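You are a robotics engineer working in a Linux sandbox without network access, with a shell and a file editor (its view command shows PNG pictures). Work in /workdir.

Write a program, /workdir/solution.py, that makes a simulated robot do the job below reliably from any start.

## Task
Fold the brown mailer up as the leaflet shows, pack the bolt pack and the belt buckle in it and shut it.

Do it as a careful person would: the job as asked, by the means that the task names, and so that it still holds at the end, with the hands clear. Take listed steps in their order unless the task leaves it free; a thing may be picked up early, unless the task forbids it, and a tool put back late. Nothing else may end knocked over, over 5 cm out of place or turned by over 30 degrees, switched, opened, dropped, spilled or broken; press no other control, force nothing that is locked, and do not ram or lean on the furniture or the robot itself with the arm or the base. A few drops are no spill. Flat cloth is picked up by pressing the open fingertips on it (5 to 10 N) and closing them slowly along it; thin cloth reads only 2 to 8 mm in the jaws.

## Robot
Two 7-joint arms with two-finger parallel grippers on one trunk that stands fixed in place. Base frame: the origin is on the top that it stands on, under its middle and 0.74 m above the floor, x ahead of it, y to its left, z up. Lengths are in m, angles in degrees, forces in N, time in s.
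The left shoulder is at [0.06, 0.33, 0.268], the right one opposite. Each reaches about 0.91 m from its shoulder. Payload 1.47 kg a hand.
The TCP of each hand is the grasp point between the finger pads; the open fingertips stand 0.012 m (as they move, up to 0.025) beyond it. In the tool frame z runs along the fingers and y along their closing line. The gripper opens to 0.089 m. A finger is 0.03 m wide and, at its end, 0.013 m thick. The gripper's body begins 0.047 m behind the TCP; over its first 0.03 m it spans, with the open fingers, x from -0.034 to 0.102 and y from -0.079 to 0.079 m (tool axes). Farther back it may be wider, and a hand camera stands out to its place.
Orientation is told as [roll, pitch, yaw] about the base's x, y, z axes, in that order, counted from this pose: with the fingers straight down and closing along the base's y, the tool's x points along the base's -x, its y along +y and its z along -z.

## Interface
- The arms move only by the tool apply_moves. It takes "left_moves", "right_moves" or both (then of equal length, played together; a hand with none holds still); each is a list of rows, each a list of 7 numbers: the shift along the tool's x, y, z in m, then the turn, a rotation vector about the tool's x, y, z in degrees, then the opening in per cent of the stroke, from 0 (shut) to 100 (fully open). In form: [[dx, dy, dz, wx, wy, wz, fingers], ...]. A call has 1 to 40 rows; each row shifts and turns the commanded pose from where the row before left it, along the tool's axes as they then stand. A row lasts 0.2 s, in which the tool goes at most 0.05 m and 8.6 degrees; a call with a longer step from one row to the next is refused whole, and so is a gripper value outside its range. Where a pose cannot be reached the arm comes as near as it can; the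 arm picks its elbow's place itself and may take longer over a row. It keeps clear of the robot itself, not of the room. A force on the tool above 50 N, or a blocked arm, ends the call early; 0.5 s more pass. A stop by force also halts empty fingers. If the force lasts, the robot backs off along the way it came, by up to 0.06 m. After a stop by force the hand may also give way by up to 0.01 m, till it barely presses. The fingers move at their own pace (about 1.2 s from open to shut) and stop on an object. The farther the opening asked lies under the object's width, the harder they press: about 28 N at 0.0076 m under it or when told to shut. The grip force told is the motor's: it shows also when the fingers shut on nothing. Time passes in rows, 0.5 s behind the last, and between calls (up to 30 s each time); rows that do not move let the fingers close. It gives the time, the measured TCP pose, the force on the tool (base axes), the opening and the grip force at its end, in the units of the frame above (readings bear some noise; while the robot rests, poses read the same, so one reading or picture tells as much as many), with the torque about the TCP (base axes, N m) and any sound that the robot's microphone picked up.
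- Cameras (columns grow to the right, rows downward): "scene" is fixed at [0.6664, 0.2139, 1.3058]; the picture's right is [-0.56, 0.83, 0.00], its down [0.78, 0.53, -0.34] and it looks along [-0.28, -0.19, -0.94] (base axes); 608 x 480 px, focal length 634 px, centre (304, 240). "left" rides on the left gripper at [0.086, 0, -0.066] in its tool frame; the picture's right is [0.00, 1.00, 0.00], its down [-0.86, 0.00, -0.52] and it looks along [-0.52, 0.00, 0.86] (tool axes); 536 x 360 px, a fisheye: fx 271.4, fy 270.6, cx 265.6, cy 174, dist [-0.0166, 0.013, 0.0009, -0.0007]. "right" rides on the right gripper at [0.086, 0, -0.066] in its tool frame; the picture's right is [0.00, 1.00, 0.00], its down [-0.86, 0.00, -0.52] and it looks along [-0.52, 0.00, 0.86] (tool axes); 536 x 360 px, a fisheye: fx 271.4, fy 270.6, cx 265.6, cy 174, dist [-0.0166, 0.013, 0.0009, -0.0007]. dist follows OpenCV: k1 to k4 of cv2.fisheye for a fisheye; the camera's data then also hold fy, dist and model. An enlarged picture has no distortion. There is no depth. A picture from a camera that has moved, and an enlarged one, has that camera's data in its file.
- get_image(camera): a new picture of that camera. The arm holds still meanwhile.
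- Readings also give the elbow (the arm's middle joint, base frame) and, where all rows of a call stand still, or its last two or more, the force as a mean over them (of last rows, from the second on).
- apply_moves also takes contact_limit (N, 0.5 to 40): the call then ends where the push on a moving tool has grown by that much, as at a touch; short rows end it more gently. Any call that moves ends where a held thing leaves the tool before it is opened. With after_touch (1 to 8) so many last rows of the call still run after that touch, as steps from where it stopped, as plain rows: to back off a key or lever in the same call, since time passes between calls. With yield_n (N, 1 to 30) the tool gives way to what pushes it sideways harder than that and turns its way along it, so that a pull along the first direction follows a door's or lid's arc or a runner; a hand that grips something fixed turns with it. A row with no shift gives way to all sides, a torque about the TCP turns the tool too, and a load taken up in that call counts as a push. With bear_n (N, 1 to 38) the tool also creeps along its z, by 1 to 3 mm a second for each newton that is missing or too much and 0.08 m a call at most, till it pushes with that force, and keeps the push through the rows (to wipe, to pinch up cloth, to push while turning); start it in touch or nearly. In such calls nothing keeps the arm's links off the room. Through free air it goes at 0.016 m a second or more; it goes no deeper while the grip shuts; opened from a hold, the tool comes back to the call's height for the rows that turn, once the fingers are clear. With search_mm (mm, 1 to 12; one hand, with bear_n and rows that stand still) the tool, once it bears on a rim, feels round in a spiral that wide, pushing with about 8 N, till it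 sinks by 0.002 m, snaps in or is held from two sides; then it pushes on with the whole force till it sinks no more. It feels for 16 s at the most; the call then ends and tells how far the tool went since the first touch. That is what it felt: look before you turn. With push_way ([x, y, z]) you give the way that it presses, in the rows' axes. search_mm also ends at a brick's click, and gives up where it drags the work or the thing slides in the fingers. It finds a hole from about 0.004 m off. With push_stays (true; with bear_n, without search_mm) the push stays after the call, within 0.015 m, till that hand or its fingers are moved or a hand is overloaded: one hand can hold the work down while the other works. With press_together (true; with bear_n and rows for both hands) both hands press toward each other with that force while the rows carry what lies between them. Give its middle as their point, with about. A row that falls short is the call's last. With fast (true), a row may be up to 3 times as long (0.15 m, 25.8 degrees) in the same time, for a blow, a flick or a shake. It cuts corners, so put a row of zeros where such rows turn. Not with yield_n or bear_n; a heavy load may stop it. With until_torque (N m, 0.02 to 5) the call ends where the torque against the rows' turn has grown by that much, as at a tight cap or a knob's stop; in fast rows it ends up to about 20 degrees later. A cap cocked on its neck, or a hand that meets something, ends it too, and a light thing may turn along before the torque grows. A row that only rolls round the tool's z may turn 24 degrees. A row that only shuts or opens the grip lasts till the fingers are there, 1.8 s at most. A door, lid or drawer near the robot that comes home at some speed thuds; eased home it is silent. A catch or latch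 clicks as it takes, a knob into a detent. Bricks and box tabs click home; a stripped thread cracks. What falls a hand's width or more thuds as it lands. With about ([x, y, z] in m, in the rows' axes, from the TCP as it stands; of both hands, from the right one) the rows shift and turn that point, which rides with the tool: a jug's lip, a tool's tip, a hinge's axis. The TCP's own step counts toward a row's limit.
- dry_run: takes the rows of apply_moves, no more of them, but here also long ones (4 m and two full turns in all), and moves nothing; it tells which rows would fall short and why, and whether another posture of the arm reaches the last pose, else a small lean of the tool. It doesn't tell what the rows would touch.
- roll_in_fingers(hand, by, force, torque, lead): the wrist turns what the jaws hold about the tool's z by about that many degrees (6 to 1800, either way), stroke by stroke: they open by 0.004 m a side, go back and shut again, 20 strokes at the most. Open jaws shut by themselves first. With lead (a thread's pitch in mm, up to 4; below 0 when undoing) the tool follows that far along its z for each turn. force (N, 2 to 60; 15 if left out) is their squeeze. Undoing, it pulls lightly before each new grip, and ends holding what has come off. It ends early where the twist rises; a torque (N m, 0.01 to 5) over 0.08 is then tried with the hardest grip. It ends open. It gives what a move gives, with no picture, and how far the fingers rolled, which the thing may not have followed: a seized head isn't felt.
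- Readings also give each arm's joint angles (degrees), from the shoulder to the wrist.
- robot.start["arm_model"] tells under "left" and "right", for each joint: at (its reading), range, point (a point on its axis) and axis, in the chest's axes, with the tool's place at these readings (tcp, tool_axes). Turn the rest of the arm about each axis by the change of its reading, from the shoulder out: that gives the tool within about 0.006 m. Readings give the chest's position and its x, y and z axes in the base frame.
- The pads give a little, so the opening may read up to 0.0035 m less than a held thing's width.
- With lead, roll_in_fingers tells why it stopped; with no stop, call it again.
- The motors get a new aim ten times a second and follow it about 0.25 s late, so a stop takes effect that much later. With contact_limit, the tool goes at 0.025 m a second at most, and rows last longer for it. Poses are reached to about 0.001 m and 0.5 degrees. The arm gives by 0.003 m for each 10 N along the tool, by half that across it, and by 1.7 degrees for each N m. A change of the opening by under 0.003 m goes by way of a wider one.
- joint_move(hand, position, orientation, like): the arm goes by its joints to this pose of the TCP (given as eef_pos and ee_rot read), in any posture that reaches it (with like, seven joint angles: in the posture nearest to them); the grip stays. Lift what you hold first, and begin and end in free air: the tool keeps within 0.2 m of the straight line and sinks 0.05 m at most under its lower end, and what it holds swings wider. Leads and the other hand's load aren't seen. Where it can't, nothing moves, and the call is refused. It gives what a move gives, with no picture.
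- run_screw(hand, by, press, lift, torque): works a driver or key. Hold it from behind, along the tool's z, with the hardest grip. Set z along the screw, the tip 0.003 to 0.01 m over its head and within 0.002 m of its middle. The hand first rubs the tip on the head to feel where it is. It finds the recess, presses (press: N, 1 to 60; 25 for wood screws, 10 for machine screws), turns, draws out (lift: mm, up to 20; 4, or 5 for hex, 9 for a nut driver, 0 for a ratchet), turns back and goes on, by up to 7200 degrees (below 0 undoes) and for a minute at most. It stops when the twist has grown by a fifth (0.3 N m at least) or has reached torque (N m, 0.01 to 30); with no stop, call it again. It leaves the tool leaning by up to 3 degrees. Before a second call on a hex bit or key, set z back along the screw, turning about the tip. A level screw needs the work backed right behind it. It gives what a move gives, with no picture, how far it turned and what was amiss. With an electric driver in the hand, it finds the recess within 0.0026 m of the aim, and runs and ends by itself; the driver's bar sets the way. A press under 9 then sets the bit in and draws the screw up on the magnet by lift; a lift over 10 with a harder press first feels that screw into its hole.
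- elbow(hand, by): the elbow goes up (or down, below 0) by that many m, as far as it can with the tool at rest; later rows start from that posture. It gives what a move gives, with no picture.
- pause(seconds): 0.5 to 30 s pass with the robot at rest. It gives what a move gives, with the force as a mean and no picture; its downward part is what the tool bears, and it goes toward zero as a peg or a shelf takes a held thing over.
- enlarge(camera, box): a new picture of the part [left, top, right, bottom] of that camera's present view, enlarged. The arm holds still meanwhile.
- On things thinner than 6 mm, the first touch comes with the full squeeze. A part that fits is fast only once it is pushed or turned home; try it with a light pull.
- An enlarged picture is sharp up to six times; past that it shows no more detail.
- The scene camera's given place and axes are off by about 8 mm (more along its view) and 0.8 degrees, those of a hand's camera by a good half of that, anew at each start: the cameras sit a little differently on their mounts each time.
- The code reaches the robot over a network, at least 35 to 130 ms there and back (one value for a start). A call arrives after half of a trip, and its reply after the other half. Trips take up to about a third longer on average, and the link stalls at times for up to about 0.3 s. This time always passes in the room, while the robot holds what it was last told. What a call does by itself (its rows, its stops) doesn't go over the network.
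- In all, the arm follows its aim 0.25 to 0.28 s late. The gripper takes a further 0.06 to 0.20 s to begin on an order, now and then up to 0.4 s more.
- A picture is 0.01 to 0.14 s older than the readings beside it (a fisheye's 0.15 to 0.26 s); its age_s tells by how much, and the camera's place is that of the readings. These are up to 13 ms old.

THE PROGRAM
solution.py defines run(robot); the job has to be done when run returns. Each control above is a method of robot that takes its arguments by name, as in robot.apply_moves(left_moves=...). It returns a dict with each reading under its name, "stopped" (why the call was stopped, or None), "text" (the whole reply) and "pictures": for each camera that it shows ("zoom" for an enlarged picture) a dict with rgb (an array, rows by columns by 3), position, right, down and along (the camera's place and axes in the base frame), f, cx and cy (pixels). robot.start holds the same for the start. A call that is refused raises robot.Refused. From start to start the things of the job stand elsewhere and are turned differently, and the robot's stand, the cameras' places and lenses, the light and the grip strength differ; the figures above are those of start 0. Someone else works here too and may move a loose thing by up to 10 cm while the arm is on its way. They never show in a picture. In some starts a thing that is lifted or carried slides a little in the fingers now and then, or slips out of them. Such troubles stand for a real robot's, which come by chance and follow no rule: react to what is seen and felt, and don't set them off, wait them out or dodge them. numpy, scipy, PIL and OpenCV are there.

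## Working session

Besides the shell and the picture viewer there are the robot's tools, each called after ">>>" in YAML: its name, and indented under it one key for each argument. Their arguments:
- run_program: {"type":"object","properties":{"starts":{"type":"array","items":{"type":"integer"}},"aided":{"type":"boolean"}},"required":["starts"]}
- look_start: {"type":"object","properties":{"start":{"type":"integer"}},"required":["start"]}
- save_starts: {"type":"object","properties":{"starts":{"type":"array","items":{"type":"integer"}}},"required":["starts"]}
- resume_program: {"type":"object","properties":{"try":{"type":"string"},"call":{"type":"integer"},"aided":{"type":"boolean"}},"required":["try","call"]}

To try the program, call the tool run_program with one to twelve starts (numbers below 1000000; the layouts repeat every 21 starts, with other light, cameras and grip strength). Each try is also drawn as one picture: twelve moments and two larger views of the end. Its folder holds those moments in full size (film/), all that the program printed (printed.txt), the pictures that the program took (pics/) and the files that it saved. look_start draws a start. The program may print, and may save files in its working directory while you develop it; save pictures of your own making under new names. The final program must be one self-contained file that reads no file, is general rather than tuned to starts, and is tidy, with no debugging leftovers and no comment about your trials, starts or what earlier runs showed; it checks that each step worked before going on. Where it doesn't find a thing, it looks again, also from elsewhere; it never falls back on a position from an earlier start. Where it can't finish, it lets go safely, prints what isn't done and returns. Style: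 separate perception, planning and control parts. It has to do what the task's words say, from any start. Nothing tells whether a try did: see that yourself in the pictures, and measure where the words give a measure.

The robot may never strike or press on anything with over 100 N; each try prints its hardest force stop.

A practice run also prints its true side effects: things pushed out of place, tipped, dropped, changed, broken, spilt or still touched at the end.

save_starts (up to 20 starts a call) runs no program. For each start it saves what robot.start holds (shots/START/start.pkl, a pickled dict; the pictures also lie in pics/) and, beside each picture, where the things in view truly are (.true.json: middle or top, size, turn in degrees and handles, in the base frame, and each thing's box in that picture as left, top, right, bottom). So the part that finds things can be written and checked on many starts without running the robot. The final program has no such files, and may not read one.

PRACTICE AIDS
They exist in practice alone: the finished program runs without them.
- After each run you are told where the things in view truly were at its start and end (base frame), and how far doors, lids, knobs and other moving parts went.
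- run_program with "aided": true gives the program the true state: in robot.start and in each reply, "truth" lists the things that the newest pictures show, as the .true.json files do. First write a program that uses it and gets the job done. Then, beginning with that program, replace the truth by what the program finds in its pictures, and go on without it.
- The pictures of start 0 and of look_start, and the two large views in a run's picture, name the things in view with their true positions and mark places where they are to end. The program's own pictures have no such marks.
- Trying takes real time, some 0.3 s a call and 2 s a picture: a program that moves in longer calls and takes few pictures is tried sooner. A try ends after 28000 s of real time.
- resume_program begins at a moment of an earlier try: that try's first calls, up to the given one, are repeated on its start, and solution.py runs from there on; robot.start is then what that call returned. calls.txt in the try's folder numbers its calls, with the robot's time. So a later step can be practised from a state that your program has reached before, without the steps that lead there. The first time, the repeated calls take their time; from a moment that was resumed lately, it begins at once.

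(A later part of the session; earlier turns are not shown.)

>>> run_program:
  starts: [150,152,153,154,156,157,158,160,163,164,165,168]
  aided: false

```text
start 150: the program ran to its end; ended at 1155 s after 519 calls; force stops 0; side effects: none; picture: runs/079_start150/film.png
truly, at the start (base frame, m): brown mailer middle [0.167, -0.101, 0.002], turned 119.0 degrees; bolt pack middle [0.244, -0.44, 0.009], turned -138.0 degrees; brown mailer inside top [0.163, -0.103, 0.003], turned 119.0 degrees; belt buckle middle [0.114, 0.23, 0.011], turned 22.0 degrees; push rivet middle [0.01, -0.677, 0.017], turned -90.0 degrees; heater key middle [0.085, -0.685, 0.014], turned 78.0 degrees; push rivet middle [0.01, -0.633, 0.017], turned -90.0 degrees; switch slider middle [0.155, -0.685, 0.017], turned 90.0 degrees; fan key middle [0.085, -0.627, 0.014], turned 74.0 degrees; rivet block middle [0.01, -0.655, 0.009], turned 90.0 degrees; switch slider middle [0.155, -0.627, 0.017], turned 96.0 degrees; memory key middle [0.23, -0.685, 0.014], turned 90.0 degrees; relay middle [0.085, -0.57, 0.008], turned 90.0 degrees; circuit board middle [0.0, -0.9, 0.021], turned 90.0 degrees; brown mailer left front ear middle [0.299, -0.159, 0.002], turned to -0.0 degrees (shut 90.0, open 0.0); switch slider middle [0.155, -0.569, 0.017], turned 102.0 degrees
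truly, at the end (base frame, m): brown mailer middle [0.251, -0.07, 0.002], turned -61.0 degrees; bolt pack middle [0.275, -0.089, 0.012], turned -153.0 degrees; brown mailer inside top [0.254, -0.068, 0.003], turned -61.0 degrees; belt buckle middle [0.242, -0.041, 0.014], turned -149.0 degrees; brown mailer right wall top middle [0.295, -0.149, 0.065], turned to 90.8 degrees (shut 90.0, open 0.0); brown mailer right outer wall middle [0.297, -0.152, 0.033], turned to 89.5 degrees (shut 90.0, open 0.0); brown mailer right lid wing middle [0.294, -0.136, 0.041], turned to 98.5 degrees (shut 90.0, open 0.0); brown mailer right inner wall middle [0.293, -0.146, 0.033], turned to 88.5 degrees (shut 90.0, open 0.0); brown mailer lid middle [0.256, -0.068, 0.065], turned to 93.6 degrees (shut 90.0, open 0.0); brown mailer back wall middle [0.302, -0.042, 0.033], turned to 86.3 degrees (shut 90.0, open 0.0); brown mailer tuck flap middle [0.206, -0.096, 0.037], turned to 85.3 degrees (shut 90.0, open 0.0); brown mailer front wall middle [0.2, -0.099, 0.033], turned to 87.4 degrees (shut 90.0, open 0.0); brown mailer left back ear middle [0.236, 0.025, 0.033], turned to 89.5 degrees (shut 90.0, open 0.0); brown mailer left wall top middle [0.207, 0.008, 0.064], turned to 92.1 degrees (shut 90.0, open 0.0); brown mailer left lid wing middle [0.217, 0.002, 0.041], turned to 95.8 degrees (shut 90.0, open 0.0); brown mailer left outer wall middle [0.205, 0.011, 0.033], turned to 89.5 degrees (shut 90.0, open 0.0)
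truly, parts that move: brown mailer left front ear turns from 90 (shut) to 0 (open) degrees: -0 at the start, -0 to 154.8 on the way, 89.5 at the end; brown mailer left inner wall turns from 90 (shut) to 0 (open) degrees: 0 at the start, 0 to 109.9 on the way, 87.2 at the end; brown mailer left wall top turns from 90 (shut) to 0 (open) degrees: 0 at the start, 0 to 98.4 on the way, 92.1 at the end; brown mailer left outer wall turns from 90 (shut) to 0 (open) degrees: -0 at the start, -0 to 90.5 on the way, 89.5 at the end; brown mailer front wall turns from 90 (shut) to 0 (open) degrees: 0 at the start, 0 to 129.9 on the way, 87.4 at the end; brown mailer left back ear turns from 90 (shut) to 0 (open) degrees: 0 at the start, -12.8 to 148.7 on the way, 89.5 at the end; brown mailer right front ear turns from 90 (shut) to 0 (open) degrees: -0 at the start, -0 to 151 on the way, 89.5 at the end; brown mailer left lid wing turns from 90 (shut) to 0 (open) degrees: 0 at the start, -4.4 to 160.9 on the way, 95.8 at the end
The mailer is folded, packed and shut.

start 152: the program ran to its end; ended at 960 s after 442 calls; force stops 0; side effects: none; picture: runs/079_start152/film.png
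truly, at the start (base frame, m): brown mailer middle [0.247, -0.052, 0.002], turned 83.0 degrees; bolt pack middle [0.245, -0.397, 0.009], turned 102.0 degrees; brown mailer inside top [0.243, -0.051, 0.003], turned 83.0 degrees; belt buckle middle [0.228, 0.222, 0.011], turned -164.0 degrees; brown mailer right front ear middle [0.347, 0.052, 0.002], turned to -0.0 degrees (shut 90.0, open 0.0); heater key middle [0.135, -0.685, 0.014], turned 78.0 degrees; switch slider middle [0.205, -0.685, 0.017], turned 90.0 degrees; push rivet middle [0.06, -0.677, 0.017], turned -90.0 degrees; brown mailer front wall middle [0.334, -0.062, 0.002], turned to 0.0 degrees (shut 90.0, open 0.0); fan key middle [0.135, -0.627, 0.014], turned 74.0 degrees; push rivet middle [0.06, -0.633, 0.017], turned -90.0 degrees; switch slider middle [0.205, -0.627, 0.017], turned 96.0 degrees; memory key middle [0.28, -0.685, 0.014], turned 90.0 degrees; rivet block middle [0.06, -0.655, 0.009], turned 90.0 degrees; brown mailer right outer wall middle [0.262, 0.072, 0.002], turned to -0.0 degrees (shut 90.0, open 0.0); brown mailer right wall top middle [0.266, 0.107, 0.002], turned to 0.0 degrees (shut 90.0, open 0.0)
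truly, at the end (base frame, m): brown mailer middle [0.282, -0.072, 0.002], turned -62.0 degrees; bolt pack middle [0.303, -0.09, 0.012], turned -154.0 degrees; brown mailer inside top [0.286, -0.07, 0.003], turned -62.0 degrees; belt buckle middle [0.273, -0.043, 0.014], turned -150.0 degrees; brown mailer right wall top middle [0.325, -0.151, 0.064], turned to 91.7 degrees (shut 90.0, open 0.0); brown mailer right back ear middle [0.354, -0.136, 0.032], turned to 89.5 degrees (shut 90.0, open 0.0); brown mailer right outer wall middle [0.327, -0.154, 0.033], turned to 89.5 degrees (shut 90.0, open 0.0); brown mailer right lid wing middle [0.321, -0.138, 0.042], turned to 102.2 degrees (shut 90.0, open 0.0); brown mailer right inner wall middle [0.323, -0.148, 0.033], turned to 87.6 degrees (shut 90.0, open 0.0); brown mailer lid middle [0.285, -0.07, 0.065], turned to 90.9 degrees (shut 90.0, open 0.0); brown mailer back wall middle [0.333, -0.045, 0.033], turned to 88.4 degrees (shut 90.0, open 0.0); brown mailer tuck flap middle [0.236, -0.097, 0.038], turned to 88.2 degrees (shut 90.0, open 0.0); brown mailer front wall middle [0.231, -0.099, 0.033], turned to 87.5 degrees (shut 90.0, open 0.0); brown mailer left back ear middle [0.268, 0.023, 0.032], turned to 89.5 degrees (shut 90.0, open 0.0); brown mailer left wall top middle [0.239, 0.008, 0.064], turned to 92.2 degrees (shut 90.0, open 0.0); brown mailer left lid wing middle [0.247, -0.002, 0.042], turned to 98.8 degrees (shut 90.0, open 0.0)
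truly, parts that move: brown mailer right front ear turns from 90 (shut) to 0 (open) degrees: -0 at the start, -0 to 153.6 on the way, 89.5 at the end; brown mailer front wall turns from 90 (shut) to 0 (open) degrees: 0 at the start, 0 to 130.1 on the way, 87.5 at the end; brown mailer right outer wall turns from 90 (shut) to 0 (open) degrees: -0 at the start, -0 to 90.4 on the way, 89.5 at the end; brown mailer right wall top turns from 90 (shut) to 0 (open) degrees: 0 at the start, 0 to 99.1 on the way, 91.7 at the end; brown mailer left front ear turns from 90 (shut) to 0 (open) degrees: -0 at the start, -0 to 152.2 on the way, 89.5 at the end; brown mailer left outer wall turns from 90 (shut) to 0 (open) degrees: -0 at the start, -0.8 to 90.4 on the way, 89.5 at the end; brown mailer left wall top turns from 90 (shut) to 0 (open) degrees: 0 at the start, 0 to 98.5 on the way, 92.2 at the end; brown mailer left inner wall turns from 90 (shut) to 0 (open) degrees: 0 at the start, 0 to 109.4 on the way, 87.1 at the end
Trouble in packing the bolt pack: the right hand has not got the bolt pack
The mailer is folded, packed and shut.

start 153: the program ran to its end; ended at 1062 s after 483 calls; force stops 0; side effects: none; picture: runs/079_start153/film.png
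truly, at the start (base frame, m): brown mailer middle [0.163, -0.116, 0.002], turned 119.0 degrees; bolt pack middle [0.2, -0.388, 0.009], turned 145.0 degrees; brown mailer inside top [0.16, -0.118, 0.003], turned 119.0 degrees; belt buckle middle [0.121, 0.217, 0.011], turned -165.0 degrees; push rivet middle [0.01, -0.677, 0.017], turned -90.0 degrees; heater key middle [0.085, -0.685, 0.014], turned 78.0 degrees; push rivet middle [0.01, -0.633, 0.017], turned -90.0 degrees; switch slider middle [0.155, -0.685, 0.017], turned 90.0 degrees; fan key middle [0.085, -0.627, 0.014], turned 74.0 degrees; rivet block middle [0.01, -0.655, 0.009], turned 90.0 degrees; switch slider middle [0.155, -0.627, 0.017], turned 96.0 degrees; memory key middle [0.23, -0.685, 0.014], turned 90.0 degrees; relay middle [0.085, -0.57, 0.008], turned 90.0 degrees; circuit board middle [0.0, -0.9, 0.021], turned 90.0 degrees; switch slider middle [0.155, -0.569, 0.017], turned 102.0 degrees; memory key middle [0.23, -0.627, 0.014], turned 86.0 degrees
truly, at the end (base frame, m): brown mailer middle [0.251, -0.071, 0.002], turned -59.0 degrees; bolt pack middle [0.274, -0.089, 0.012], turned -153.0 degrees; brown mailer inside top [0.254, -0.069, 0.003], turned -59.0 degrees; belt buckle middle [0.241, -0.041, 0.014], turned -148.0 degrees; brown mailer right wall top middle [0.296, -0.149, 0.065], turned to 88.0 degrees (shut 90.0, open 0.0); brown mailer right back ear middle [0.325, -0.132, 0.033], turned to 89.5 degrees (shut 90.0, open 0.0); brown mailer right outer wall middle [0.298, -0.152, 0.033], turned to 89.5 degrees (shut 90.0, open 0.0); brown mailer right lid wing middle [0.295, -0.136, 0.041], turned to 98.0 degrees (shut 90.0, open 0.0); brown mailer right inner wall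 middle [0.295, -0.146, 0.034], turned to 91.4 degrees (shut 90.0, open 0.0); brown mailer right front ear middle [0.268, -0.166, 0.033], turned to 89.5 degrees (shut 90.0, open 0.0); brown mailer lid middle [0.256, -0.068, 0.064], turned to 93.9 degrees (shut 90.0, open 0.0); brown mailer back wall middle [0.301, -0.042, 0.033], turned to 86.1 degrees (shut 90.0, open 0.0); brown mailer tuck flap middle [0.206, -0.097, 0.036], turned to 84.9 degrees (shut 90.0, open 0.0); brown mailer front wall middle [0.201, -0.101, 0.033], turned to 87.4 degrees (shut 90.0, open 0.0); brown mailer left back ear middle [0.234, 0.023, 0.033], turned to 89.5 degrees (shut 90.0, open 0.0); brown mailer left wall top middle [0.205, 0.006, 0.064], turned to 91.9 degrees (shut 90.0, open 0.0)
truly, parts that move: brown mailer left front ear turns from 90 (shut) to 0 (open) degrees: -0 at the start, -0 to 153.1 on the way, 89.5 at the end; brown mailer left inner wall turns from 90 (shut) to 0 (open) degrees: 0 at the start, 0 to 110 on the way, 87.4 at the end; brown mailer left wall top turns from 90 (shut) to 0 (open) degrees: 0 at the start, 0 to 98.2 on the way, 91.9 at the end; brown mailer left outer wall turns from 90 (shut) to 0 (open) degrees: -0 at the start, -0.3 to 90.5 on the way, 89.5 at the end; brown mailer front wall turns from 90 (shut) to 0 (open) degrees: 0 at the start, 0 to 130.1 on the way, 87.4 at the end; brown mailer left back ear turns from 90 (shut) to 0 (open) degrees: 0 at the start, -9.4 to 148.3 on the way, 89.5 at the end; brown mailer right front ear turns from 90 (shut) to 0 (open) degrees: -0 at the start, -0 to 151.4 on the way, 89.5 at the end; brown mailer back wall turns from 90 (shut) to 0 (open) degrees: -0 at the start, -0 to 146 on the way, 86.1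 at the end
The mailer is folded, packed and shut.

start 154: the program ran to its end; ended at 975 s after 445 calls; force stops 0; side effects: none; picture: runs/079_start154/film.png
truly, at the start (base frame, m): brown mailer middle [0.201, -0.053, 0.002], turned 63.0 degrees; bolt pack middle [0.26, -0.307, 0.009], turned -1.0 degrees; brown mailer inside top [0.197, -0.051, 0.003], turned 63.0 degrees; belt buckle middle [0.184, 0.317, 0.011], turned -91.0 degrees; brown mailer right front ear middle [0.331, 0.01, 0.002], turned to -0.0 degrees (shut 90.0, open 0.0); brown mailer right inner wall middle [0.29, 0.12, 0.002], turned to 0.0 degrees (shut 90.0, open 0.0); memory key middle [0.28, -0.519, 0.014], turned 82.0 degrees; brown mailer right wall top middle [0.274, 0.09, 0.002], turned to 0.0 degrees (shut 90.0, open 0.0); brown mailer left front ear middle [0.225, -0.195, 0.002], turned to -0.0 degrees (shut 90.0, open 0.0); brown mailer right outer wall middle [0.258, 0.059, 0.002], turned to -0.0 degrees (shut 90.0, open 0.0); brown mailer front wall middle [0.279, -0.093, 0.002], turned to 0.0 degrees (shut 90.0, open 0.0); memory key middle [0.28, -0.577, 0.014], turned 86.0 degrees; switch slider middle [0.205, -0.519, 0.017], turned 102.0 degrees; brown mailer right back ear middle [0.176, 0.089, 0.002], turned to 0.0 degrees (shut 90.0, open 0.0); brown mailer left outer wall middle [0.144, -0.164, 0.002], turned to -0.0 degrees (shut 90.0, open 0.0); brown mailer left wall top middle [0.128, -0.195, 0.002], turned to 0.0 degrees (shut 90.0, open 0.0)
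truly, at the end (base frame, m): brown mailer middle [0.286, -0.067, 0.002], turned -62.0 degrees; bolt pack middle [0.308, -0.086, 0.012], turned -154.0 degrees; brown mailer inside top [0.289, -0.065, 0.003], turned -62.0 degrees; belt buckle middle [0.277, -0.037, 0.014], turned -149.0 degrees; brown mailer right wall top middle [0.329, -0.147, 0.064], turned to 91.1 degrees (shut 90.0, open 0.0); brown mailer right back ear middle [0.357, -0.131, 0.033], turned to 89.5 degrees (shut 90.0, open 0.0); brown mailer right outer wall middle [0.33, -0.15, 0.033], turned to 89.5 degrees (shut 90.0, open 0.0); brown mailer right lid wing middle [0.327, -0.136, 0.042], turned to 95.2 degrees (shut 90.0, open 0.0); brown mailer right inner wall middle [0.327, -0.143, 0.033], turned to 88.3 degrees (shut 90.0, open 0.0); brown mailer right front ear middle [0.3, -0.162, 0.033], turned to 89.5 degrees (shut 90.0, open 0.0); brown mailer lid middle [0.289, -0.065, 0.065], turned to 91.6 degrees (shut 90.0, open 0.0); brown mailer back wall middle [0.337, -0.04, 0.033], turned to 87.6 degrees (shut 90.0, open 0.0); brown mailer tuck flap middle [0.24, -0.092, 0.038], turned to 87.3 degrees (shut 90.0, open 0.0); brown mailer front wall middle [0.235, -0.095, 0.033], turned to 87.0 degrees (shut 90.0, open 0.0); brown mailer left back ear middle [0.272, 0.028, 0.033], turned to 89.5 degrees (shut 90.0, open 0.0); memory key middle [0.28, -0.519, 0.014], turned 82.0 degrees
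truly, parts that move: brown mailer right front ear turns from 90 (shut) to 0 (open) degrees: -0 at the start, -0 to 151.5 on the way, 89.5 at the end; brown mailer right inner wall turns from 90 (shut) to 0 (open) degrees: 0 at the start, 0 to 109.2 on the way, 88.3 at the end; brown mailer right wall top turns from 90 (shut) to 0 (open) degrees: 0 at the start, 0 to 98 on the way, 91.1 at the end; brown mailer left front ear turns from 90 (shut) to 0 (open) degrees: -0 at the start, -0 to 153.9 on the way, 89.5 at the end; brown mailer right outer wall turns from 90 (shut) to 0 (open) degrees: -0 at the start, -0 to 90.4 on the way, 89.5 at the end; brown mailer front wall turns from 90 (shut) to 0 (open) degrees: 0 at the start, 0 to 130.3 on the way, 87 at the end; brown mailer right back ear turns from 90 (shut) to 0 (open) degrees: 0 at the start, -26 to 149 on the way, 89.5 at the end; brown mailer left outer wall turns from 90 (shut) to 0 (open) degrees: -0 at the start, -1 to 90.5 on the way, 89.5 at the end
The mailer is folded, packed and shut.

start 156: the program ran to its end; ended at 1054 s after 481 calls; force stops 0; side effects: none; picture: runs/079_start156/film.png
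truly, at the start (base frame, m): brown mailer middle [0.216, 0.113, 0.002], turned 118.0 degrees; bolt pack middle [0.195, -0.317, 0.009], turned 159.0 degrees; brown mailer inside top [0.212, 0.111, 0.003], turned 118.0 degrees; belt buckle middle [0.274, 0.394, 0.011], turned 89.0 degrees; brown mailer left front ear middle [0.346, 0.051, 0.002], turned to -0.0 degrees (shut 90.0, open 0.0); brown mailer left inner wall middle [0.306, -0.059, 0.002], turned to 0.0 degrees (shut 90.0, open 0.0); brown mailer left wall top middle [0.29, -0.029, 0.002], turned to 0.0 degrees (shut 90.0, open 0.0); brown mailer left outer wall middle [0.274, 0.002, 0.002], turned to -0.0 degrees (shut 90.0, open 0.0); brown mailer front wall middle [0.294, 0.153, 0.002], turned to 0.0 degrees (shut 90.0, open 0.0); brown mailer right front ear middle [0.24, 0.255, 0.002], turned to -0.0 degrees (shut 90.0, open 0.0); brown mailer left back ear middle [0.192, -0.029, 0.002], turned to 0.0 degrees (shut 90.0, open 0.0); brown mailer right outer wall middle [0.158, 0.224, 0.002], turned to -0.0 degrees (shut 90.0, open 0.0); brown mailer right wall top middle [0.142, 0.255, 0.002], turned to 0.0 degrees (shut 90.0, open 0.0); brown mailer right inner wall middle [0.126, 0.285, 0.002], turned to 0.0 degrees (shut 90.0, open 0.0); brown mailer back wall middle [0.138, 0.072, 0.002], turned to -0.0 degrees (shut 90.0, open 0.0); brown mailer left lid wing middle [0.11, -0.061, 0.002], turned to 0.0 degrees (shut 90.0, open 0.0)
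truly, at the end (base frame, m): brown mailer middle [0.283, -0.068, 0.002], turned -61.0 degrees; bolt pack middle [0.303, -0.087, 0.012], turned -154.0 degrees; belt buckle middle [0.274, -0.039, 0.014], turned -151.0 degrees; memory key middle [0.28, -0.419, 0.014], turned 82.0 degrees; brown mailer right wall top middle [0.327, -0.147, 0.065], turned to 90.2 degrees (shut 90.0, open 0.0); memory key middle [0.28, -0.477, 0.014], turned 86.0 degrees; brown mailer right outer wall middle [0.328, -0.15, 0.033], turned to 89.5 degrees (shut 90.0, open 0.0); brown mailer right lid wing middle [0.325, -0.135, 0.041], turned to 97.2 degrees (shut 90.0, open 0.0); brown mailer right inner wall middle [0.325, -0.143, 0.034], turned to 89.1 degrees (shut 90.0, open 0.0); memory key middle [0.28, -0.535, 0.014], turned 90.0 degrees; switch slider middle [0.205, -0.419, 0.017], turned 102.0 degrees; switch slider middle [0.205, -0.477, 0.017], turned 96.0 degrees; brown mailer left back ear middle [0.268, 0.027, 0.033], turned to 89.5 degrees (shut 90.0, open 0.0); brown mailer lid middle [0.287, -0.066, 0.065], turned to 92.6 degrees (shut 90.0, open 0.0); brown mailer left wall top middle [0.239, 0.011, 0.064], turned to 91.8 degrees (shut 90.0, open 0.0); switch slider middle [0.205, -0.535, 0.017], turned 90.0 degrees
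truly, parts that move: brown mailer left front ear turns from 90 (shut) to 0 (open) degrees: -0 at the start, -0 to 152.6 on the way, 89.5 at the end; brown mailer left inner wall turns from 90 (shut) to 0 (open) degrees: 0 at the start, 0 to 109.7 on the way, 87.6 at the end; brown mailer left wall top turns from 90 (shut) to 0 (open) degrees: 0 at the start, 0 to 98.1 on the way, 91.8 at the end; brown mailer left outer wall turns from 90 (shut) to 0 (open) degrees: -0 at the start, -1.4 to 90.4 on the way, 89.5 at the end; brown mailer front wall turns from 90 (shut) to 0 (open) degrees: 0 at the start, -0.1 to 129.7 on the way, 87 at the end; brown mailer right front ear turns from 90 (shut) to 0 (open) degrees: -0 at the start, -0 to 152.7 on the way, 89.5 at the end; brown mailer left back ear turns from 90 (shut) to 0 (open) degrees: 0 at the start, -11.2 to 147.2 on the way, 89.5 at the end; brown mailer right outer wall turns from 90 (shut) to 0 (open) degrees: -0 at the start, -0 to 90.5 on the way, 89.5 at the end
The mailer is folded, packed and shut.

start 157: the program ran to its end; ended at 1036 s after 478 calls; force stops 0; side effects: none; picture: runs/079_start157/film.png
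truly, at the start (base frame, m): brown mailer middle [0.235, -0.067, 0.002], turned 105.0 degrees; bolt pack middle [0.194, -0.363, 0.009], turned 16.0 degrees; brown mailer inside top [0.231, -0.068, 0.003], turned 105.0 degrees; belt buckle middle [0.225, 0.334, 0.011], turned -168.0 degrees; brown mailer left front ear middle [0.348, -0.155, 0.002], turned to -0.0 degrees (shut 90.0, open 0.0); brown mailer left inner wall middle [0.285, -0.254, 0.002], turned to 0.0 degrees (shut 90.0, open 0.0); brown mailer left wall top middle [0.277, -0.221, 0.002], turned to 0.0 degrees (shut 90.0, open 0.0); brown mailer left outer wall middle [0.267, -0.187, 0.002], turned to -0.0 degrees (shut 90.0, open 0.0); brown mailer front wall middle [0.319, -0.044, 0.002], turned to 0.0 degrees (shut 90.0, open 0.0); brown mailer left back ear middle [0.181, -0.2, 0.002], turned to 0.0 degrees (shut 90.0, open 0.0); brown mailer right front ear middle [0.288, 0.067, 0.002], turned to -0.0 degrees (shut 90.0, open 0.0); brown mailer back wall middle [0.15, -0.09, 0.002], turned to -0.0 degrees (shut 90.0, open 0.0); brown mailer left lid wing middle [0.094, -0.214, 0.002], turned to 0.0 degrees (shut 90.0, open 0.0); brown mailer right outer wall middle [0.202, 0.054, 0.002], turned to -0.0 degrees (shut 90.0, open 0.0); brown mailer right wall top middle [0.193, 0.088, 0.002], turned to 0.0 degrees (shut 90.0, open 0.0); brown mailer right inner wall middle [0.184, 0.121, 0.002], turned to 0.0 degrees (shut 90.0, open 0.0)
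truly, at the end (base frame, m): brown mailer middle [0.283, -0.063, 0.002], turned -65.0 degrees; bolt pack middle [0.306, -0.083, 0.012], turned -157.0 degrees; brown mailer inside top [0.287, -0.062, 0.003], turned -65.0 degrees; belt buckle middle [0.275, -0.033, 0.014], turned -150.0 degrees; brown mailer right wall top middle [0.322, -0.145, 0.065], turned to 87.7 degrees (shut 90.0, open 0.0); brown mailer right outer wall middle [0.323, -0.148, 0.033], turned to 89.5 degrees (shut 90.0, open 0.0); brown mailer right lid wing middle [0.322, -0.132, 0.042], turned to 96.6 degrees (shut 90.0, open 0.0); brown mailer right inner wall middle [0.32, -0.141, 0.034], turned to 91.7 degrees (shut 90.0, open 0.0); brown mailer lid middle [0.289, -0.06, 0.065], turned to 93.9 degrees (shut 90.0, open 0.0); brown mailer back wall middle [0.336, -0.038, 0.033], turned to 85.5 degrees (shut 90.0, open 0.0); brown mailer tuck flap middle [0.237, -0.085, 0.037], turned to 84.9 degrees (shut 90.0, open 0.0); brown mailer front wall middle [0.231, -0.088, 0.033], turned to 87.8 degrees (shut 90.0, open 0.0); brown mailer left back ear middle [0.275, 0.033, 0.034], turned to 89.5 degrees (shut 90.0, open 0.0); brown mailer left wall top middle [0.245, 0.018, 0.064], turned to 91.5 degrees (shut 90.0, open 0.0); brown mailer left lid wing middle [0.254, 0.012, 0.042], turned to 95.0 degrees (shut 90.0, open 0.0); brown mailer left outer wall middle [0.243, 0.021, 0.033], turned to 89.5 degrees (shut 90.0, open 0.0)
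truly, parts that move: brown mailer left front ear turns from 90 (shut) to 0 (open) degrees: -0 at the start, -0 to 151.8 on the way, 89.5 at the end; brown mailer left inner wall turns from 90 (shut) to 0 (open) degrees: 0 at the start, 0 to 110 on the way, 87.8 at the end; brown mailer left wall top turns from 90 (shut) to 0 (open) degrees: 0 at the start, 0 to 97.7 on the way, 91.5 at the end; brown mailer left outer wall turns from 90 (shut) to 0 (open) degrees: -0 at the start, -0 to 90.4 on the way, 89.5 at the end; brown mailer front wall turns from 90 (shut) to 0 (open) degrees: 0 at the start, 0 to 130 on the way, 87.8 at the end; brown mailer left back ear turns from 90 (shut) to 0 (open) degrees: 0 at the start, -10 to 147.6 on the way, 89.5 at the end; brown mailer right front ear turns from 90 (shut) to 0 (open) degrees: -0 at the start, -0 to 153.2 on the way, 89.5 at the end; brown mailer back wall turns from 90 (shut) to 0 (open) degrees: -0 at the start, -0 to 146.3 on the way, 85.5 at the end
The mailer is folded, packed and shut.

start 158: the program ran to its end; ended at 988 s after 452 calls; force stops 0; side effects: none; picture: runs/079_start158/film.png
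truly, at the start (base frame, m): brown mailer middle [0.238, 0.043, 0.002], turned 63.0 degrees; bolt pack middle [0.139, -0.243, 0.009], turned 129.0 degrees; brown mailer inside top [0.234, 0.045, 0.003], turned 63.0 degrees; belt buckle middle [0.179, 0.375, 0.011], turned -35.0 degrees; brown mailer front wall middle [0.316, 0.003, 0.002], turned to 0.0 degrees (shut 90.0, open 0.0); brown mailer left front ear middle [0.262, -0.099, 0.002], turned to -0.0 degrees (shut 90.0, open 0.0); brown mailer right front ear middle [0.367, 0.106, 0.002], turned to -0.0 degrees (shut 90.0, open 0.0); brown mailer right inner wall middle [0.326, 0.216, 0.002], turned to 0.0 degrees (shut 90.0, open 0.0); brown mailer right wall top middle [0.311, 0.185, 0.002], turned to 0.0 degrees (shut 90.0, open 0.0); brown mailer right outer wall middle [0.295, 0.154, 0.002], turned to -0.0 degrees (shut 90.0, open 0.0); brown mailer left outer wall middle [0.181, -0.068, 0.002], turned to -0.0 degrees (shut 90.0, open 0.0); brown mailer left wall top middle [0.165, -0.099, 0.002], turned to 0.0 degrees (shut 90.0, open 0.0); brown mailer right back ear middle [0.213, 0.185, 0.002], turned to 0.0 degrees (shut 90.0, open 0.0); brown mailer left inner wall middle [0.149, -0.13, 0.002], turned to 0.0 degrees (shut 90.0, open 0.0); brown mailer back wall middle [0.159, 0.083, 0.002], turned to -0.0 degrees (shut 90.0, open 0.0); brown mailer left back ear middle [0.108, -0.02, 0.002], turned to 0.0 degrees (shut 90.0, open 0.0)
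truly, at the end (base frame, m): brown mailer middle [0.284, -0.063, 0.002], turned -65.0 degrees; bolt pack middle [0.304, -0.083, 0.012], turned -157.0 degrees; belt buckle middle [0.275, -0.034, 0.014], turned -153.0 degrees; memory key middle [0.28, -0.419, 0.014], turned 82.0 degrees; brown mailer right wall top middle [0.322, -0.144, 0.064], turned to 91.4 degrees (shut 90.0, open 0.0); memory key middle [0.28, -0.477, 0.014], turned 86.0 degrees; brown mailer right outer wall middle [0.324, -0.147, 0.033], turned to 89.5 degrees (shut 90.0, open 0.0); brown mailer right lid wing middle [0.321, -0.132, 0.042], turned to 96.8 degrees (shut 90.0, open 0.0); brown mailer right inner wall middle [0.32, -0.141, 0.033], turned to 88.0 degrees (shut 90.0, open 0.0); memory key middle [0.28, -0.535, 0.014], turned 90.0 degrees; switch slider middle [0.205, -0.419, 0.017], turned 102.0 degrees; switch slider middle [0.205, -0.477, 0.017], turned 96.0 degrees; brown mailer left back ear middle [0.275, 0.033, 0.033], turned to 89.5 degrees (shut 90.0, open 0.0); brown mailer left wall top middle [0.245, 0.019, 0.065], turned to 91.0 degrees (shut 90.0, open 0.0); switch slider middle [0.205, -0.535, 0.017], turned 90.0 degrees; brown mailer lid middle [0.288, -0.061, 0.065], turned to 92.5 degrees (shut 90.0, open 0.0)
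truly, parts that move: brown mailer front wall turns from 90 (shut) to 0 (open) degrees: 0 at the start, 0 to 129.5 on the way, 87 at the end; brown mailer left front ear turns from 90 (shut) to 0 (open) degrees: -0 at the start, -0 to 152.8 on the way, 89.5 at the end; brown mailer right front ear turns from 90 (shut) to 0 (open) degrees: -0 at the start, -0 to 152 on the way, 89.5 at the end; brown mailer right inner wall turns from 90 (shut) to 0 (open) degrees: 0 at the start, 0 to 109.8 on the way, 88 at the end; brown mailer right wall top turns from 90 (shut) to 0 (open) degrees: 0 at the start, 0 to 98.9 on the way, 91.4 at the end; brown mailer right outer wall turns from 90 (shut) to 0 (open) degrees: -0 at the start, -0 to 90.5 on the way, 89.5 at the end; brown mailer left outer wall turns from 90 (shut) to 0 (open) degrees: -0 at the start, -0.4 to 90.5 on the way, 89.5 at the end; brown mailer left wall top turns from 90 (shut) to 0 (open) degrees: 0 at the start, 0 to 98.4 on the way, 91 at the end
The mailer is folded, packed and shut.

start 160: the program ran to its end; ended at 957 s after 442 calls; force stops 0; side effects: none; picture: runs/079_start160/film.png
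truly, at the start (base frame, m): brown mailer middle [0.225, 0.038, 0.002], turned 70.0 degrees; bolt pack middle [0.26, -0.265, 0.009], turned -48.0 degrees; brown mailer inside top [0.222, 0.04, 0.003], turned 70.0 degrees; belt buckle middle [0.306, 0.333, 0.011], turned 110.0 degrees; brown mailer right inner wall middle [0.293, 0.221, 0.002], turned to 0.0 degrees (shut 90.0, open 0.0); brown mailer left front ear middle [0.267, -0.099, 0.002], turned to -0.0 degrees (shut 90.0, open 0.0); brown mailer right front ear middle [0.346, 0.116, 0.002], turned to -0.0 degrees (shut 90.0, open 0.0); brown mailer right wall top middle [0.281, 0.188, 0.002], turned to 0.0 degrees (shut 90.0, open 0.0); brown mailer front wall middle [0.308, 0.008, 0.002], turned to 0.0 degrees (shut 90.0, open 0.0); brown mailer right outer wall middle [0.269, 0.156, 0.002], turned to -0.0 degrees (shut 90.0, open 0.0); brown mailer left outer wall middle [0.182, -0.079, 0.002], turned to -0.0 degrees (shut 90.0, open 0.0); brown mailer left wall top middle [0.17, -0.112, 0.002], turned to 0.0 degrees (shut 90.0, open 0.0); brown mailer right back ear middle [0.184, 0.176, 0.002], turned to 0.0 degrees (shut 90.0, open 0.0); brown mailer left inner wall middle [0.158, -0.144, 0.002], turned to 0.0 degrees (shut 90.0, open 0.0); brown mailer left back ear middle [0.104, -0.039, 0.002], turned to 0.0 degrees (shut 90.0, open 0.0); brown mailer back wall middle [0.143, 0.069, 0.002], turned to -0.0 degrees (shut 90.0, open 0.0)
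truly, at the end (base frame, m): brown mailer middle [0.278, -0.049, 0.002], turned -63.0 degrees; bolt pack middle [0.298, -0.069, 0.012], turned -155.0 degrees; brown mailer inside top [0.281, -0.048, 0.003], turned -63.0 degrees; belt buckle middle [0.269, -0.017, 0.014], turned -151.0 degrees; brown mailer right wall top middle [0.319, -0.13, 0.064], turned to 91.6 degrees (shut 90.0, open 0.0); brown mailer right outer wall middle [0.32, -0.133, 0.033], turned to 89.5 degrees (shut 90.0, open 0.0); brown mailer right lid wing middle [0.318, -0.118, 0.042], turned to 96.1 degrees (shut 90.0, open 0.0); brown mailer right inner wall middle [0.317, -0.126, 0.033], turned to 87.8 degrees (shut 90.0, open 0.0); brown mailer lid middle [0.283, -0.047, 0.065], turned to 93.3 degrees (shut 90.0, open 0.0); memory key middle [0.28, -0.469, 0.014], turned 82.0 degrees; brown mailer back wall middle [0.33, -0.023, 0.033], turned to 86.3 degrees (shut 90.0, open 0.0); brown mailer left back ear middle [0.267, 0.046, 0.033], turned to 89.5 degrees (shut 90.0, open 0.0); brown mailer tuck flap middle [0.232, -0.073, 0.037], turned to 85.6 degrees (shut 90.0, open 0.0); brown mailer left wall top middle [0.237, 0.031, 0.064], turned to 92.3 degrees (shut 90.0, open 0.0); brown mailer front wall middle [0.226, -0.075, 0.033], turned to 87.7 degrees (shut 90.0, open 0.0); memory key middle [0.28, -0.527, 0.014], turned 86.0 degrees
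truly, parts that move: brown mailer right inner wall turns from 90 (shut) to 0 (open) degrees: 0 at the start, 0 to 109.3 on the way, 87.8 at the end; brown mailer left front ear turns from 90 (shut) to 0 (open) degrees: -0 at the start, -0 to 150.9 on the way, 89.5 at the end; brown mailer right front ear turns from 90 (shut) to 0 (open) degrees: -0 at the start, -0 to 154 on the way, 89.5 at the end; brown mailer right wall top turns from 90 (shut) to 0 (open) degrees: 0 at the start, 0 to 97 on the way, 91.6 at the end; brown mailer front wall turns from 90 (shut) to 0 (open) degrees: 0 at the start, 0 to 129.7 on the way, 87.7 at the end; brown mailer right outer wall turns from 90 (shut) to 0 (open) degrees: -0 at the start, -0 to 90.5 on the way, 89.5 at the end; brown mailer left outer wall turns from 90 (shut) to 0 (open) degrees: -0 at the start, -0.8 to 90.4 on the way, 89.5 at the end; brown mailer left wall top turns from 90 (shut) to 0 (open) degrees: 0 at the start, 0 to 98.4 on the way, 92.3 at the end
Trouble in locking the second side wall: the right hand has not got the rolled side wall
The mailer is folded, packed and shut.

start 163: the program ran to its end; ended at 1071 s after 484 calls; force stops 0; side effects: none; picture: runs/079_start163/film.png
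truly, at the start (base frame, m): brown mailer middle [0.212, 0.074, 0.002], turned 106.0 degrees; bolt pack middle [0.29, -0.337, 0.009], turned 127.0 degrees; brown mailer inside top [0.208, 0.073, 0.003], turned 106.0 degrees; belt buckle middle [0.251, 0.412, 0.011], turned -76.0 degrees; brown mailer left front ear middle [0.327, -0.012, 0.002], turned to -0.0 degrees (shut 90.0, open 0.0); brown mailer left inner wall middle [0.265, -0.112, 0.002], turned to 0.0 degrees (shut 90.0, open 0.0); brown mailer left wall top middle [0.256, -0.08, 0.002], turned to 0.0 degrees (shut 90.0, open 0.0); brown mailer left outer wall middle [0.246, -0.046, 0.002], turned to -0.0 degrees (shut 90.0, open 0.0); brown mailer right front ear middle [0.263, 0.209, 0.002], turned to -0.0 degrees (shut 90.0, open 0.0); brown mailer front wall middle [0.296, 0.098, 0.002], turned to 0.0 degrees (shut 90.0, open 0.0); brown mailer left back ear middle [0.16, -0.06, 0.002], turned to 0.0 degrees (shut 90.0, open 0.0); brown mailer right wall top middle [0.167, 0.228, 0.002], turned to 0.0 degrees (shut 90.0, open 0.0); brown mailer right outer wall middle [0.177, 0.194, 0.002], turned to -0.0 degrees (shut 90.0, open 0.0); brown mailer right inner wall middle [0.158, 0.261, 0.002], turned to 0.0 degrees (shut 90.0, open 0.0); brown mailer back wall middle [0.127, 0.05, 0.002], turned to -0.0 degrees (shut 90.0, open 0.0); brown mailer left lid wing middle [0.073, -0.075, 0.002], turned to 0.0 degrees (shut 90.0, open 0.0)
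truly, at the end (base frame, m): brown mailer middle [0.285, -0.064, 0.002], turned -61.0 degrees; bolt pack middle [0.303, -0.087, 0.012], turned -154.0 degrees; brown mailer inside top [0.288, -0.063, 0.003], turned -61.0 degrees; belt buckle middle [0.276, -0.036, 0.014], turned -149.0 degrees; brown mailer right wall top middle [0.328, -0.144, 0.065], turned to 86.8 degrees (shut 90.0, open 0.0); brown mailer right outer wall middle [0.33, -0.146, 0.033], turned to 89.5 degrees (shut 90.0, open 0.0); brown mailer right lid wing middle [0.328, -0.132, 0.041], turned to 94.8 degrees (shut 90.0, open 0.0); brown mailer right inner wall middle [0.326, -0.14, 0.034], turned to 92.6 degrees (shut 90.0, open 0.0); brown mailer lid middle [0.29, -0.061, 0.065], turned to 94.0 degrees (shut 90.0, open 0.0); brown mailer back wall middle [0.336, -0.036, 0.033], turned to 85.8 degrees (shut 90.0, open 0.0); memory key middle [0.28, -0.469, 0.014], turned 82.0 degrees; brown mailer tuck flap middle [0.24, -0.089, 0.037], turned to 84.8 degrees (shut 90.0, open 0.0); brown mailer front wall middle [0.234, -0.092, 0.033], turned to 87.4 degrees (shut 90.0, open 0.0); brown mailer left back ear middle [0.271, 0.031, 0.033], turned to 89.5 degrees (shut 90.0, open 0.0); brown mailer left wall top middle [0.241, 0.015, 0.064], turned to 92.7 degrees (shut 90.0, open 0.0); memory key middle [0.28, -0.527, 0.014], turned 86.0 degrees
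truly, parts that move: brown mailer left front ear turns from 90 (shut) to 0 (open) degrees: -0 at the start, -0 to 150 on the way, 89.5 at the end; brown mailer left inner wall turns from 90 (shut) to 0 (open) degrees: 0 at the start, 0 to 110.2 on the way, 86.7 at the end; brown mailer left wall top turns from 90 (shut) to 0 (open) degrees: 0 at the start, 0 to 97.8 on the way, 92.7 at the end; brown mailer left outer wall turns from 90 (shut) to 0 (open) degrees: -0 at the start, -0 to 90.4 on the way, 89.5 at the end; brown mailer right front ear turns from 90 (shut) to 0 (open) degrees: -0 at the start, -0 to 149 on the way, 89.5 at the end; brown mailer front wall turns from 90 (shut) to 0 (open) degrees: 0 at the start, -0.1 to 129.7 on the way, 87.4 at the end; brown mailer left back ear turns from 90 (shut) to 0 (open) degrees: 0 at the start, -5.8 to 147.3 on the way, 89.5 at the end; brown mailer right wall top turns from 90 (shut) to 0 (open) degrees: 0 at the start, 0 to 95.9 on the way, 86.8 at the end
Trouble in packing the belt buckle: the right arm did not get through: stopped in row 18 (right hand): the held thing left the tool; the commanded pose is now the measured one
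Trouble in packing the belt buckle: the right arm did not get through: stopped in row 18 (right hand): the held thing left the tool; the commanded pose is now the measured one
The mailer is folded, packed and shut.

start 164: the program ran to its end; ended at 939 s after 425 calls; force stops 0; side effects: none; picture: runs/079_start164/film.png
truly, at the start (base frame, m): brown mailer middle [0.21, 0.101, 0.002], turned 75.0 degrees; bolt pack middle [0.291, -0.259, 0.009], turned -9.0 degrees; brown mailer inside top [0.206, 0.102, 0.003], turned 75.0 degrees; belt buckle middle [0.19, 0.374, 0.011], turned -44.0 degrees; safety goggles middle [-0.04, 0.75, 0.328], turned 90.0 degrees; brown mailer front wall middle [0.295, 0.078, 0.002], turned to 0.0 degrees (shut 90.0, open 0.0); brown mailer left front ear middle [0.264, -0.032, 0.002], turned to -0.0 degrees (shut 90.0, open 0.0); brown mailer right front ear middle [0.323, 0.19, 0.002], turned to -0.0 degrees (shut 90.0, open 0.0); brown mailer left outer wall middle [0.178, -0.02, 0.002], turned to -0.0 degrees (shut 90.0, open 0.0); brown mailer left wall top middle [0.169, -0.053, 0.002], turned to 0.0 degrees (shut 90.0, open 0.0); ear defenders middle [-0.04, 1.05, 0.332], turned 90.0 degrees; brown mailer left inner wall middle [0.16, -0.086, 0.002], turned to 0.0 degrees (shut 90.0, open 0.0); brown mailer right outer wall middle [0.242, 0.222, 0.002], turned to -0.0 degrees (shut 90.0, open 0.0); brown mailer right wall top middle [0.251, 0.256, 0.002], turned to 0.0 degrees (shut 90.0, open 0.0); brown mailer right inner wall middle [0.26, 0.289, 0.002], turned to 0.0 degrees (shut 90.0, open 0.0); brown mailer back wall middle [0.125, 0.124, 0.002], turned to -0.0 degrees (shut 90.0,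 open 0.0)
truly, at the end (base frame, m): brown mailer middle [0.278, -0.036, 0.002], turned -61.0 degrees; belt buckle middle [0.269, -0.006, 0.014], turned -150.0 degrees; memory key middle [0.28, -0.419, 0.014], turned 82.0 degrees; memory key middle [0.28, -0.477, 0.014], turned 86.0 degrees; brown mailer right wall top middle [0.322, -0.115, 0.065], turned to 88.6 degrees (shut 90.0, open 0.0); memory key middle [0.28, -0.535, 0.014], turned 90.0 degrees; brown mailer right outer wall middle [0.323, -0.118, 0.033], turned to 89.5 degrees (shut 90.0, open 0.0); switch slider middle [0.205, -0.419, 0.017], turned 102.0 degrees; brown mailer right lid wing middle [0.321, -0.103, 0.042], turned to 97.4 degrees (shut 90.0, open 0.0); switch slider middle [0.205, -0.477, 0.017], turned 96.0 degrees; brown mailer left wall top middle [0.235, 0.043, 0.064], turned to 91.4 degrees (shut 90.0, open 0.0); brown mailer back wall middle [0.33, -0.008, 0.033], turned to 86.2 degrees (shut 90.0, open 0.0); brown mailer left inner wall middle [0.237, 0.04, 0.033], turned to 88.0 degrees (shut 90.0, open 0.0); switch slider middle [0.205, -0.535, 0.017], turned 90.0 degrees; brown mailer lid middle [0.283, -0.033, 0.065], turned to 93.6 degrees (shut 90.0, open 0.0); relay middle [0.135, -0.42, 0.008], turned 90.0 degrees
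truly, parts that move: brown mailer front wall turns from 90 (shut) to 0 (open) degrees: 0 at the start, -0.1 to 129.3 on the way, 87.1 at the end; brown mailer left front ear turns from 90 (shut) to 0 (open) degrees: -0 at the start, -0 to 150.8 on the way, 89.5 at the end; brown mailer right front ear turns from 90 (shut) to 0 (open) degrees: -0 at the start, -0 to 151.9 on the way, 89.5 at the end; brown mailer left outer wall turns from 90 (shut) to 0 (open) degrees: -0 at the start, -1 to 90.4 on the way, 89.5 at the end; brown mailer left wall top turns from 90 (shut) to 0 (open) degrees: 0 at the start, 0 to 97.7 on the way, 91.4 at the end; brown mailer left inner wall turns from 90 (shut) to 0 (open) degrees: 0 at the start, 0 to 109.1 on the way, 88 at the end; brown mailer right outer wall turns from 90 (shut) to 0 (open) degrees: -0 at the start, -0 to 90.5 on the way, 89.5 at the end; brown mailer right wall top turns from 90 (shut) to 0 (open) degrees: 0 at the start, 0 to 99.5 on the way, 88.6 at the end
The mailer is folded, packed and shut.

start 165: the program ran to its end; ended at 956 s after 435 calls; force stops 0; side effects: none; picture: runs/079_start165/film.png
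truly, at the start (base frame, m): brown mailer middle [0.197, -0.047, 0.002], turned 54.0 degrees; bolt pack middle [0.228, -0.361, 0.009], turned 60.0 degrees; brown mailer inside top [0.194, -0.044, 0.003], turned 54.0 degrees; belt buckle middle [0.202, 0.353, 0.011], turned 109.0 degrees; brown mailer right inner wall middle [0.312, 0.11, 0.002], turned to 0.0 degrees (shut 90.0, open 0.0); brown mailer right wall top middle [0.292, 0.082, 0.002], turned to 0.0 degrees (shut 90.0, open 0.0); brown mailer right front ear middle [0.335, -0.005, 0.002], turned to -0.0 degrees (shut 90.0, open 0.0); brown mailer right outer wall middle [0.271, 0.054, 0.002], turned to -0.0 degrees (shut 90.0, open 0.0); brown mailer right back ear middle [0.196, 0.097, 0.002], turned to 0.0 degrees (shut 90.0, open 0.0); brown mailer front wall middle [0.268, -0.099, 0.002], turned to 0.0 degrees (shut 90.0, open 0.0); memory key middle [0.28, -0.519, 0.014], turned 82.0 degrees; brown mailer back wall middle [0.126, 0.006, 0.002], turned to -0.0 degrees (shut 90.0, open 0.0); brown mailer right lid wing middle [0.119, 0.142, 0.002], turned to 0.0 degrees (shut 90.0, open 0.0)
truly, at the end (base frame, m): brown mailer middle [0.282, -0.067, 0.002], turned -64.0 degrees; brown mailer inside top [0.285, -0.065, 0.003], turned -64.0 degrees; belt buckle middle [0.273, -0.036, 0.014], turned -152.0 degrees; brown mailer right wall top middle [0.321, -0.148, 0.064], turned to 91.3 degrees (shut 90.0, open 0.0); brown mailer right outer wall middle [0.322, -0.151, 0.033], turned to 89.5 degrees (shut 90.0, open 0.0); brown mailer right lid wing middle [0.32, -0.136, 0.042], turned to 97.1 degrees (shut 90.0, open 0.0); brown mailer right inner wall middle [0.319, -0.145, 0.033], turned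 to 88.0 degrees (shut 90.0, open 0.0); brown mailer lid middle [0.286, -0.065, 0.065], turned to 92.4 degrees (shut 90.0, open 0.0); brown mailer back wall middle [0.334, -0.042, 0.033], turned to 87.1 degrees (shut 90.0, open 0.0); brown mailer tuck flap middle [0.235, -0.089, 0.037], turned to 86.4 degrees (shut 90.0, open 0.0); brown mailer front wall middle [0.229, -0.092, 0.033], turned to 86.8 degrees (shut 90.0, open 0.0); brown mailer left back ear middle [0.272, 0.029, 0.033], turned to 89.5 degrees (shut 90.0, open 0.0); memory key middle [0.28, -0.519, 0.014], turned 82.0 degrees; brown mailer left wall top middle [0.242, 0.015, 0.064], turned to 91.1 degrees (shut 90.0, open 0.0); brown mailer left lid wing middle [0.251, 0.008, 0.042], turned to 93.8 degrees (shut 90.0, open 0.0); brown mailer left outer wall middle [0.241, 0.018, 0.033], turned to 89.5 degrees (shut 90.0, open 0.0)
truly, parts that move: brown mailer right inner wall turns from 90 (shut) to 0 (open) degrees: 0 at the start, 0 to 109.1 on the way, 88 at the end; brown mailer right wall top turns from 90 (shut) to 0 (open) degrees: 0 at the start, 0 to 99.2 on the way, 91.3 at the end; brown mailer right front ear turns from 90 (shut) to 0 (open) degrees: -0 at the start, -0 to 150.7 on the way, 89.5 at the end; brown mailer right outer wall turns from 90 (shut) to 0 (open) degrees: -0 at the start, -0 to 90.4 on the way, 89.5 at the end; brown mailer right back ear turns from 90 (shut) to 0 (open) degrees: 0 at the start, -28.3 to 147.5 on the way, 89.5 at the end; brown mailer front wall turns from 90 (shut) to 0 (open) degrees: 0 at the start, -0.1 to 129.7 on the way, 86.8 at the end; brown mailer back wall turns from 90 (shut) to 0 (open) degrees: -0 at the start, -0.1 to 148.3 on the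 way, 87.1 at the end; brown mailer right lid wing turns from 90 (shut) to 0 (open) degrees: 0 at the start, -1.8 to 162.6 on the way, 97.1 at the end
The mailer is folded, packed and shut.

start 168: the program ran to its end; ended at 905 s after 415 calls; force stops 0; side effects: none; picture: runs/079_start168/film.png
truly, at the start (base frame, m): brown mailer middle [0.248, 0.014, 0.002], turned 83.0 degrees; bolt pack middle [0.282, -0.283, 0.009], turned -139.0 degrees; brown mailer inside top [0.244, 0.014, 0.003], turned 83.0 degrees; belt buckle middle [0.248, 0.325, 0.011], turned 23.0 degrees; brown mailer right front ear middle [0.347, 0.118, 0.002], turned to -0.0 degrees (shut 90.0, open 0.0); brown mailer left front ear middle [0.32, -0.111, 0.002], turned to -0.0 degrees (shut 90.0, open 0.0); brown mailer right inner wall middle [0.27, 0.207, 0.002], turned to 0.0 degrees (shut 90.0, open 0.0); brown mailer right wall top middle [0.266, 0.172, 0.002], turned to 0.0 degrees (shut 90.0, open 0.0); brown mailer right outer wall middle [0.262, 0.138, 0.002], turned to -0.0 degrees (shut 90.0, open 0.0); brown mailer left inner wall middle [0.225, -0.179, 0.002], turned to 0.0 degrees (shut 90.0, open 0.0); brown mailer left wall top middle [0.229, -0.145, 0.002], turned to 0.0 degrees (shut 90.0, open 0.0); brown mailer front wall middle [0.335, 0.003, 0.002], turned to 0.0 degrees (shut 90.0, open 0.0); brown mailer left outer wall middle [0.233, -0.11, 0.002], turned to -0.0 degrees (shut 90.0, open 0.0); brown mailer right back ear middle [0.175, 0.138, 0.002], turned to 0.0 degrees (shut 90.0, open 0.0); brown mailer left back ear middle [0.148, -0.09, 0.002], turned to 0.0 degrees (shut 90.0, open 0.0); memory key middle [0.28, -0.469,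 0.014], turned 82.0 degrees
truly, at the end (base frame, m): brown mailer middle [0.278, -0.054, 0.002], turned -63.0 degrees; bolt pack middle [0.299, -0.072, 0.012], turned -155.0 degrees; brown mailer inside top [0.282, -0.052, 0.003], turned -63.0 degrees; belt buckle middle [0.269, -0.024, 0.014], turned -152.0 degrees; brown mailer right wall top middle [0.319, -0.134, 0.065], turned to 83.4 degrees (shut 90.0, open 0.0); brown mailer right outer wall middle [0.321, -0.137, 0.033], turned to 89.6 degrees (shut 90.0, open 0.0); brown mailer right lid wing middle [0.316, -0.122, 0.042], turned to 100.7 degrees (shut 90.0, open 0.0); brown mailer right inner wall middle [0.318, -0.131, 0.034], turned to 95.9 degrees (shut 90.0, open 0.0); brown mailer right front ear middle [0.289, -0.15, 0.034], turned to 89.5 degrees (shut 90.0, open 0.0); brown mailer lid middle [0.281, -0.053, 0.065], turned to 91.3 degrees (shut 90.0, open 0.0); memory key middle [0.28, -0.469, 0.014], turned 82.0 degrees; brown mailer back wall middle [0.329, -0.028, 0.033], turned to 88.2 degrees (shut 90.0, open 0.0); brown mailer tuck flap middle [0.231, -0.078, 0.037], turned to 87.5 degrees (shut 90.0, open 0.0); brown mailer left back ear middle [0.266, 0.041, 0.032], turned to 89.5 degrees (shut 90.0, open 0.0); brown mailer front wall middle [0.226, -0.081, 0.033], turned to 85.6 degrees (shut 90.0, open 0.0); brown mailer left wall top middle [0.237, 0.026, 0.064], turned to 91.6 degrees (shut 90.0, open 0.0)
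truly, parts that move: brown mailer right front ear turns from 90 (shut) to 0 (open) degrees: -0 at the start, -0 to 155.1 on the way, 89.5 at the end; brown mailer left front ear turns from 90 (shut) to 0 (open) degrees: -0 at the start, -0 to 150.9 on the way, 89.5 at the end; brown mailer right inner wall turns from 90 (shut) to 0 (open) degrees: 0 at the start, 0 to 109.6 on the way, 95.9 at the end; brown mailer right wall top turns from 90 (shut) to 0 (open) degrees: 0 at the start, 0 to 88 on the way, 83.4 at the end; brown mailer right outer wall turns from 90 (shut) to 0 (open) degrees: -0 at the start, -0 to 90.6 on the way, 89.6 at the end; brown mailer left inner wall turns from 90 (shut) to 0 (open) degrees: 0 at the start, 0 to 109.7 on the way, 87.7 at the end; brown mailer left wall top turns from 90 (shut) to 0 (open) degrees: 0 at the start, 0 to 96.8 on the way, 91.6 at the end; brown mailer front wall turns from 90 (shut) to 0 (open) degrees: 0 at the start, 0 to 129.7 on the way, 85.6 at the end
The mailer is folded, packed and shut.
```

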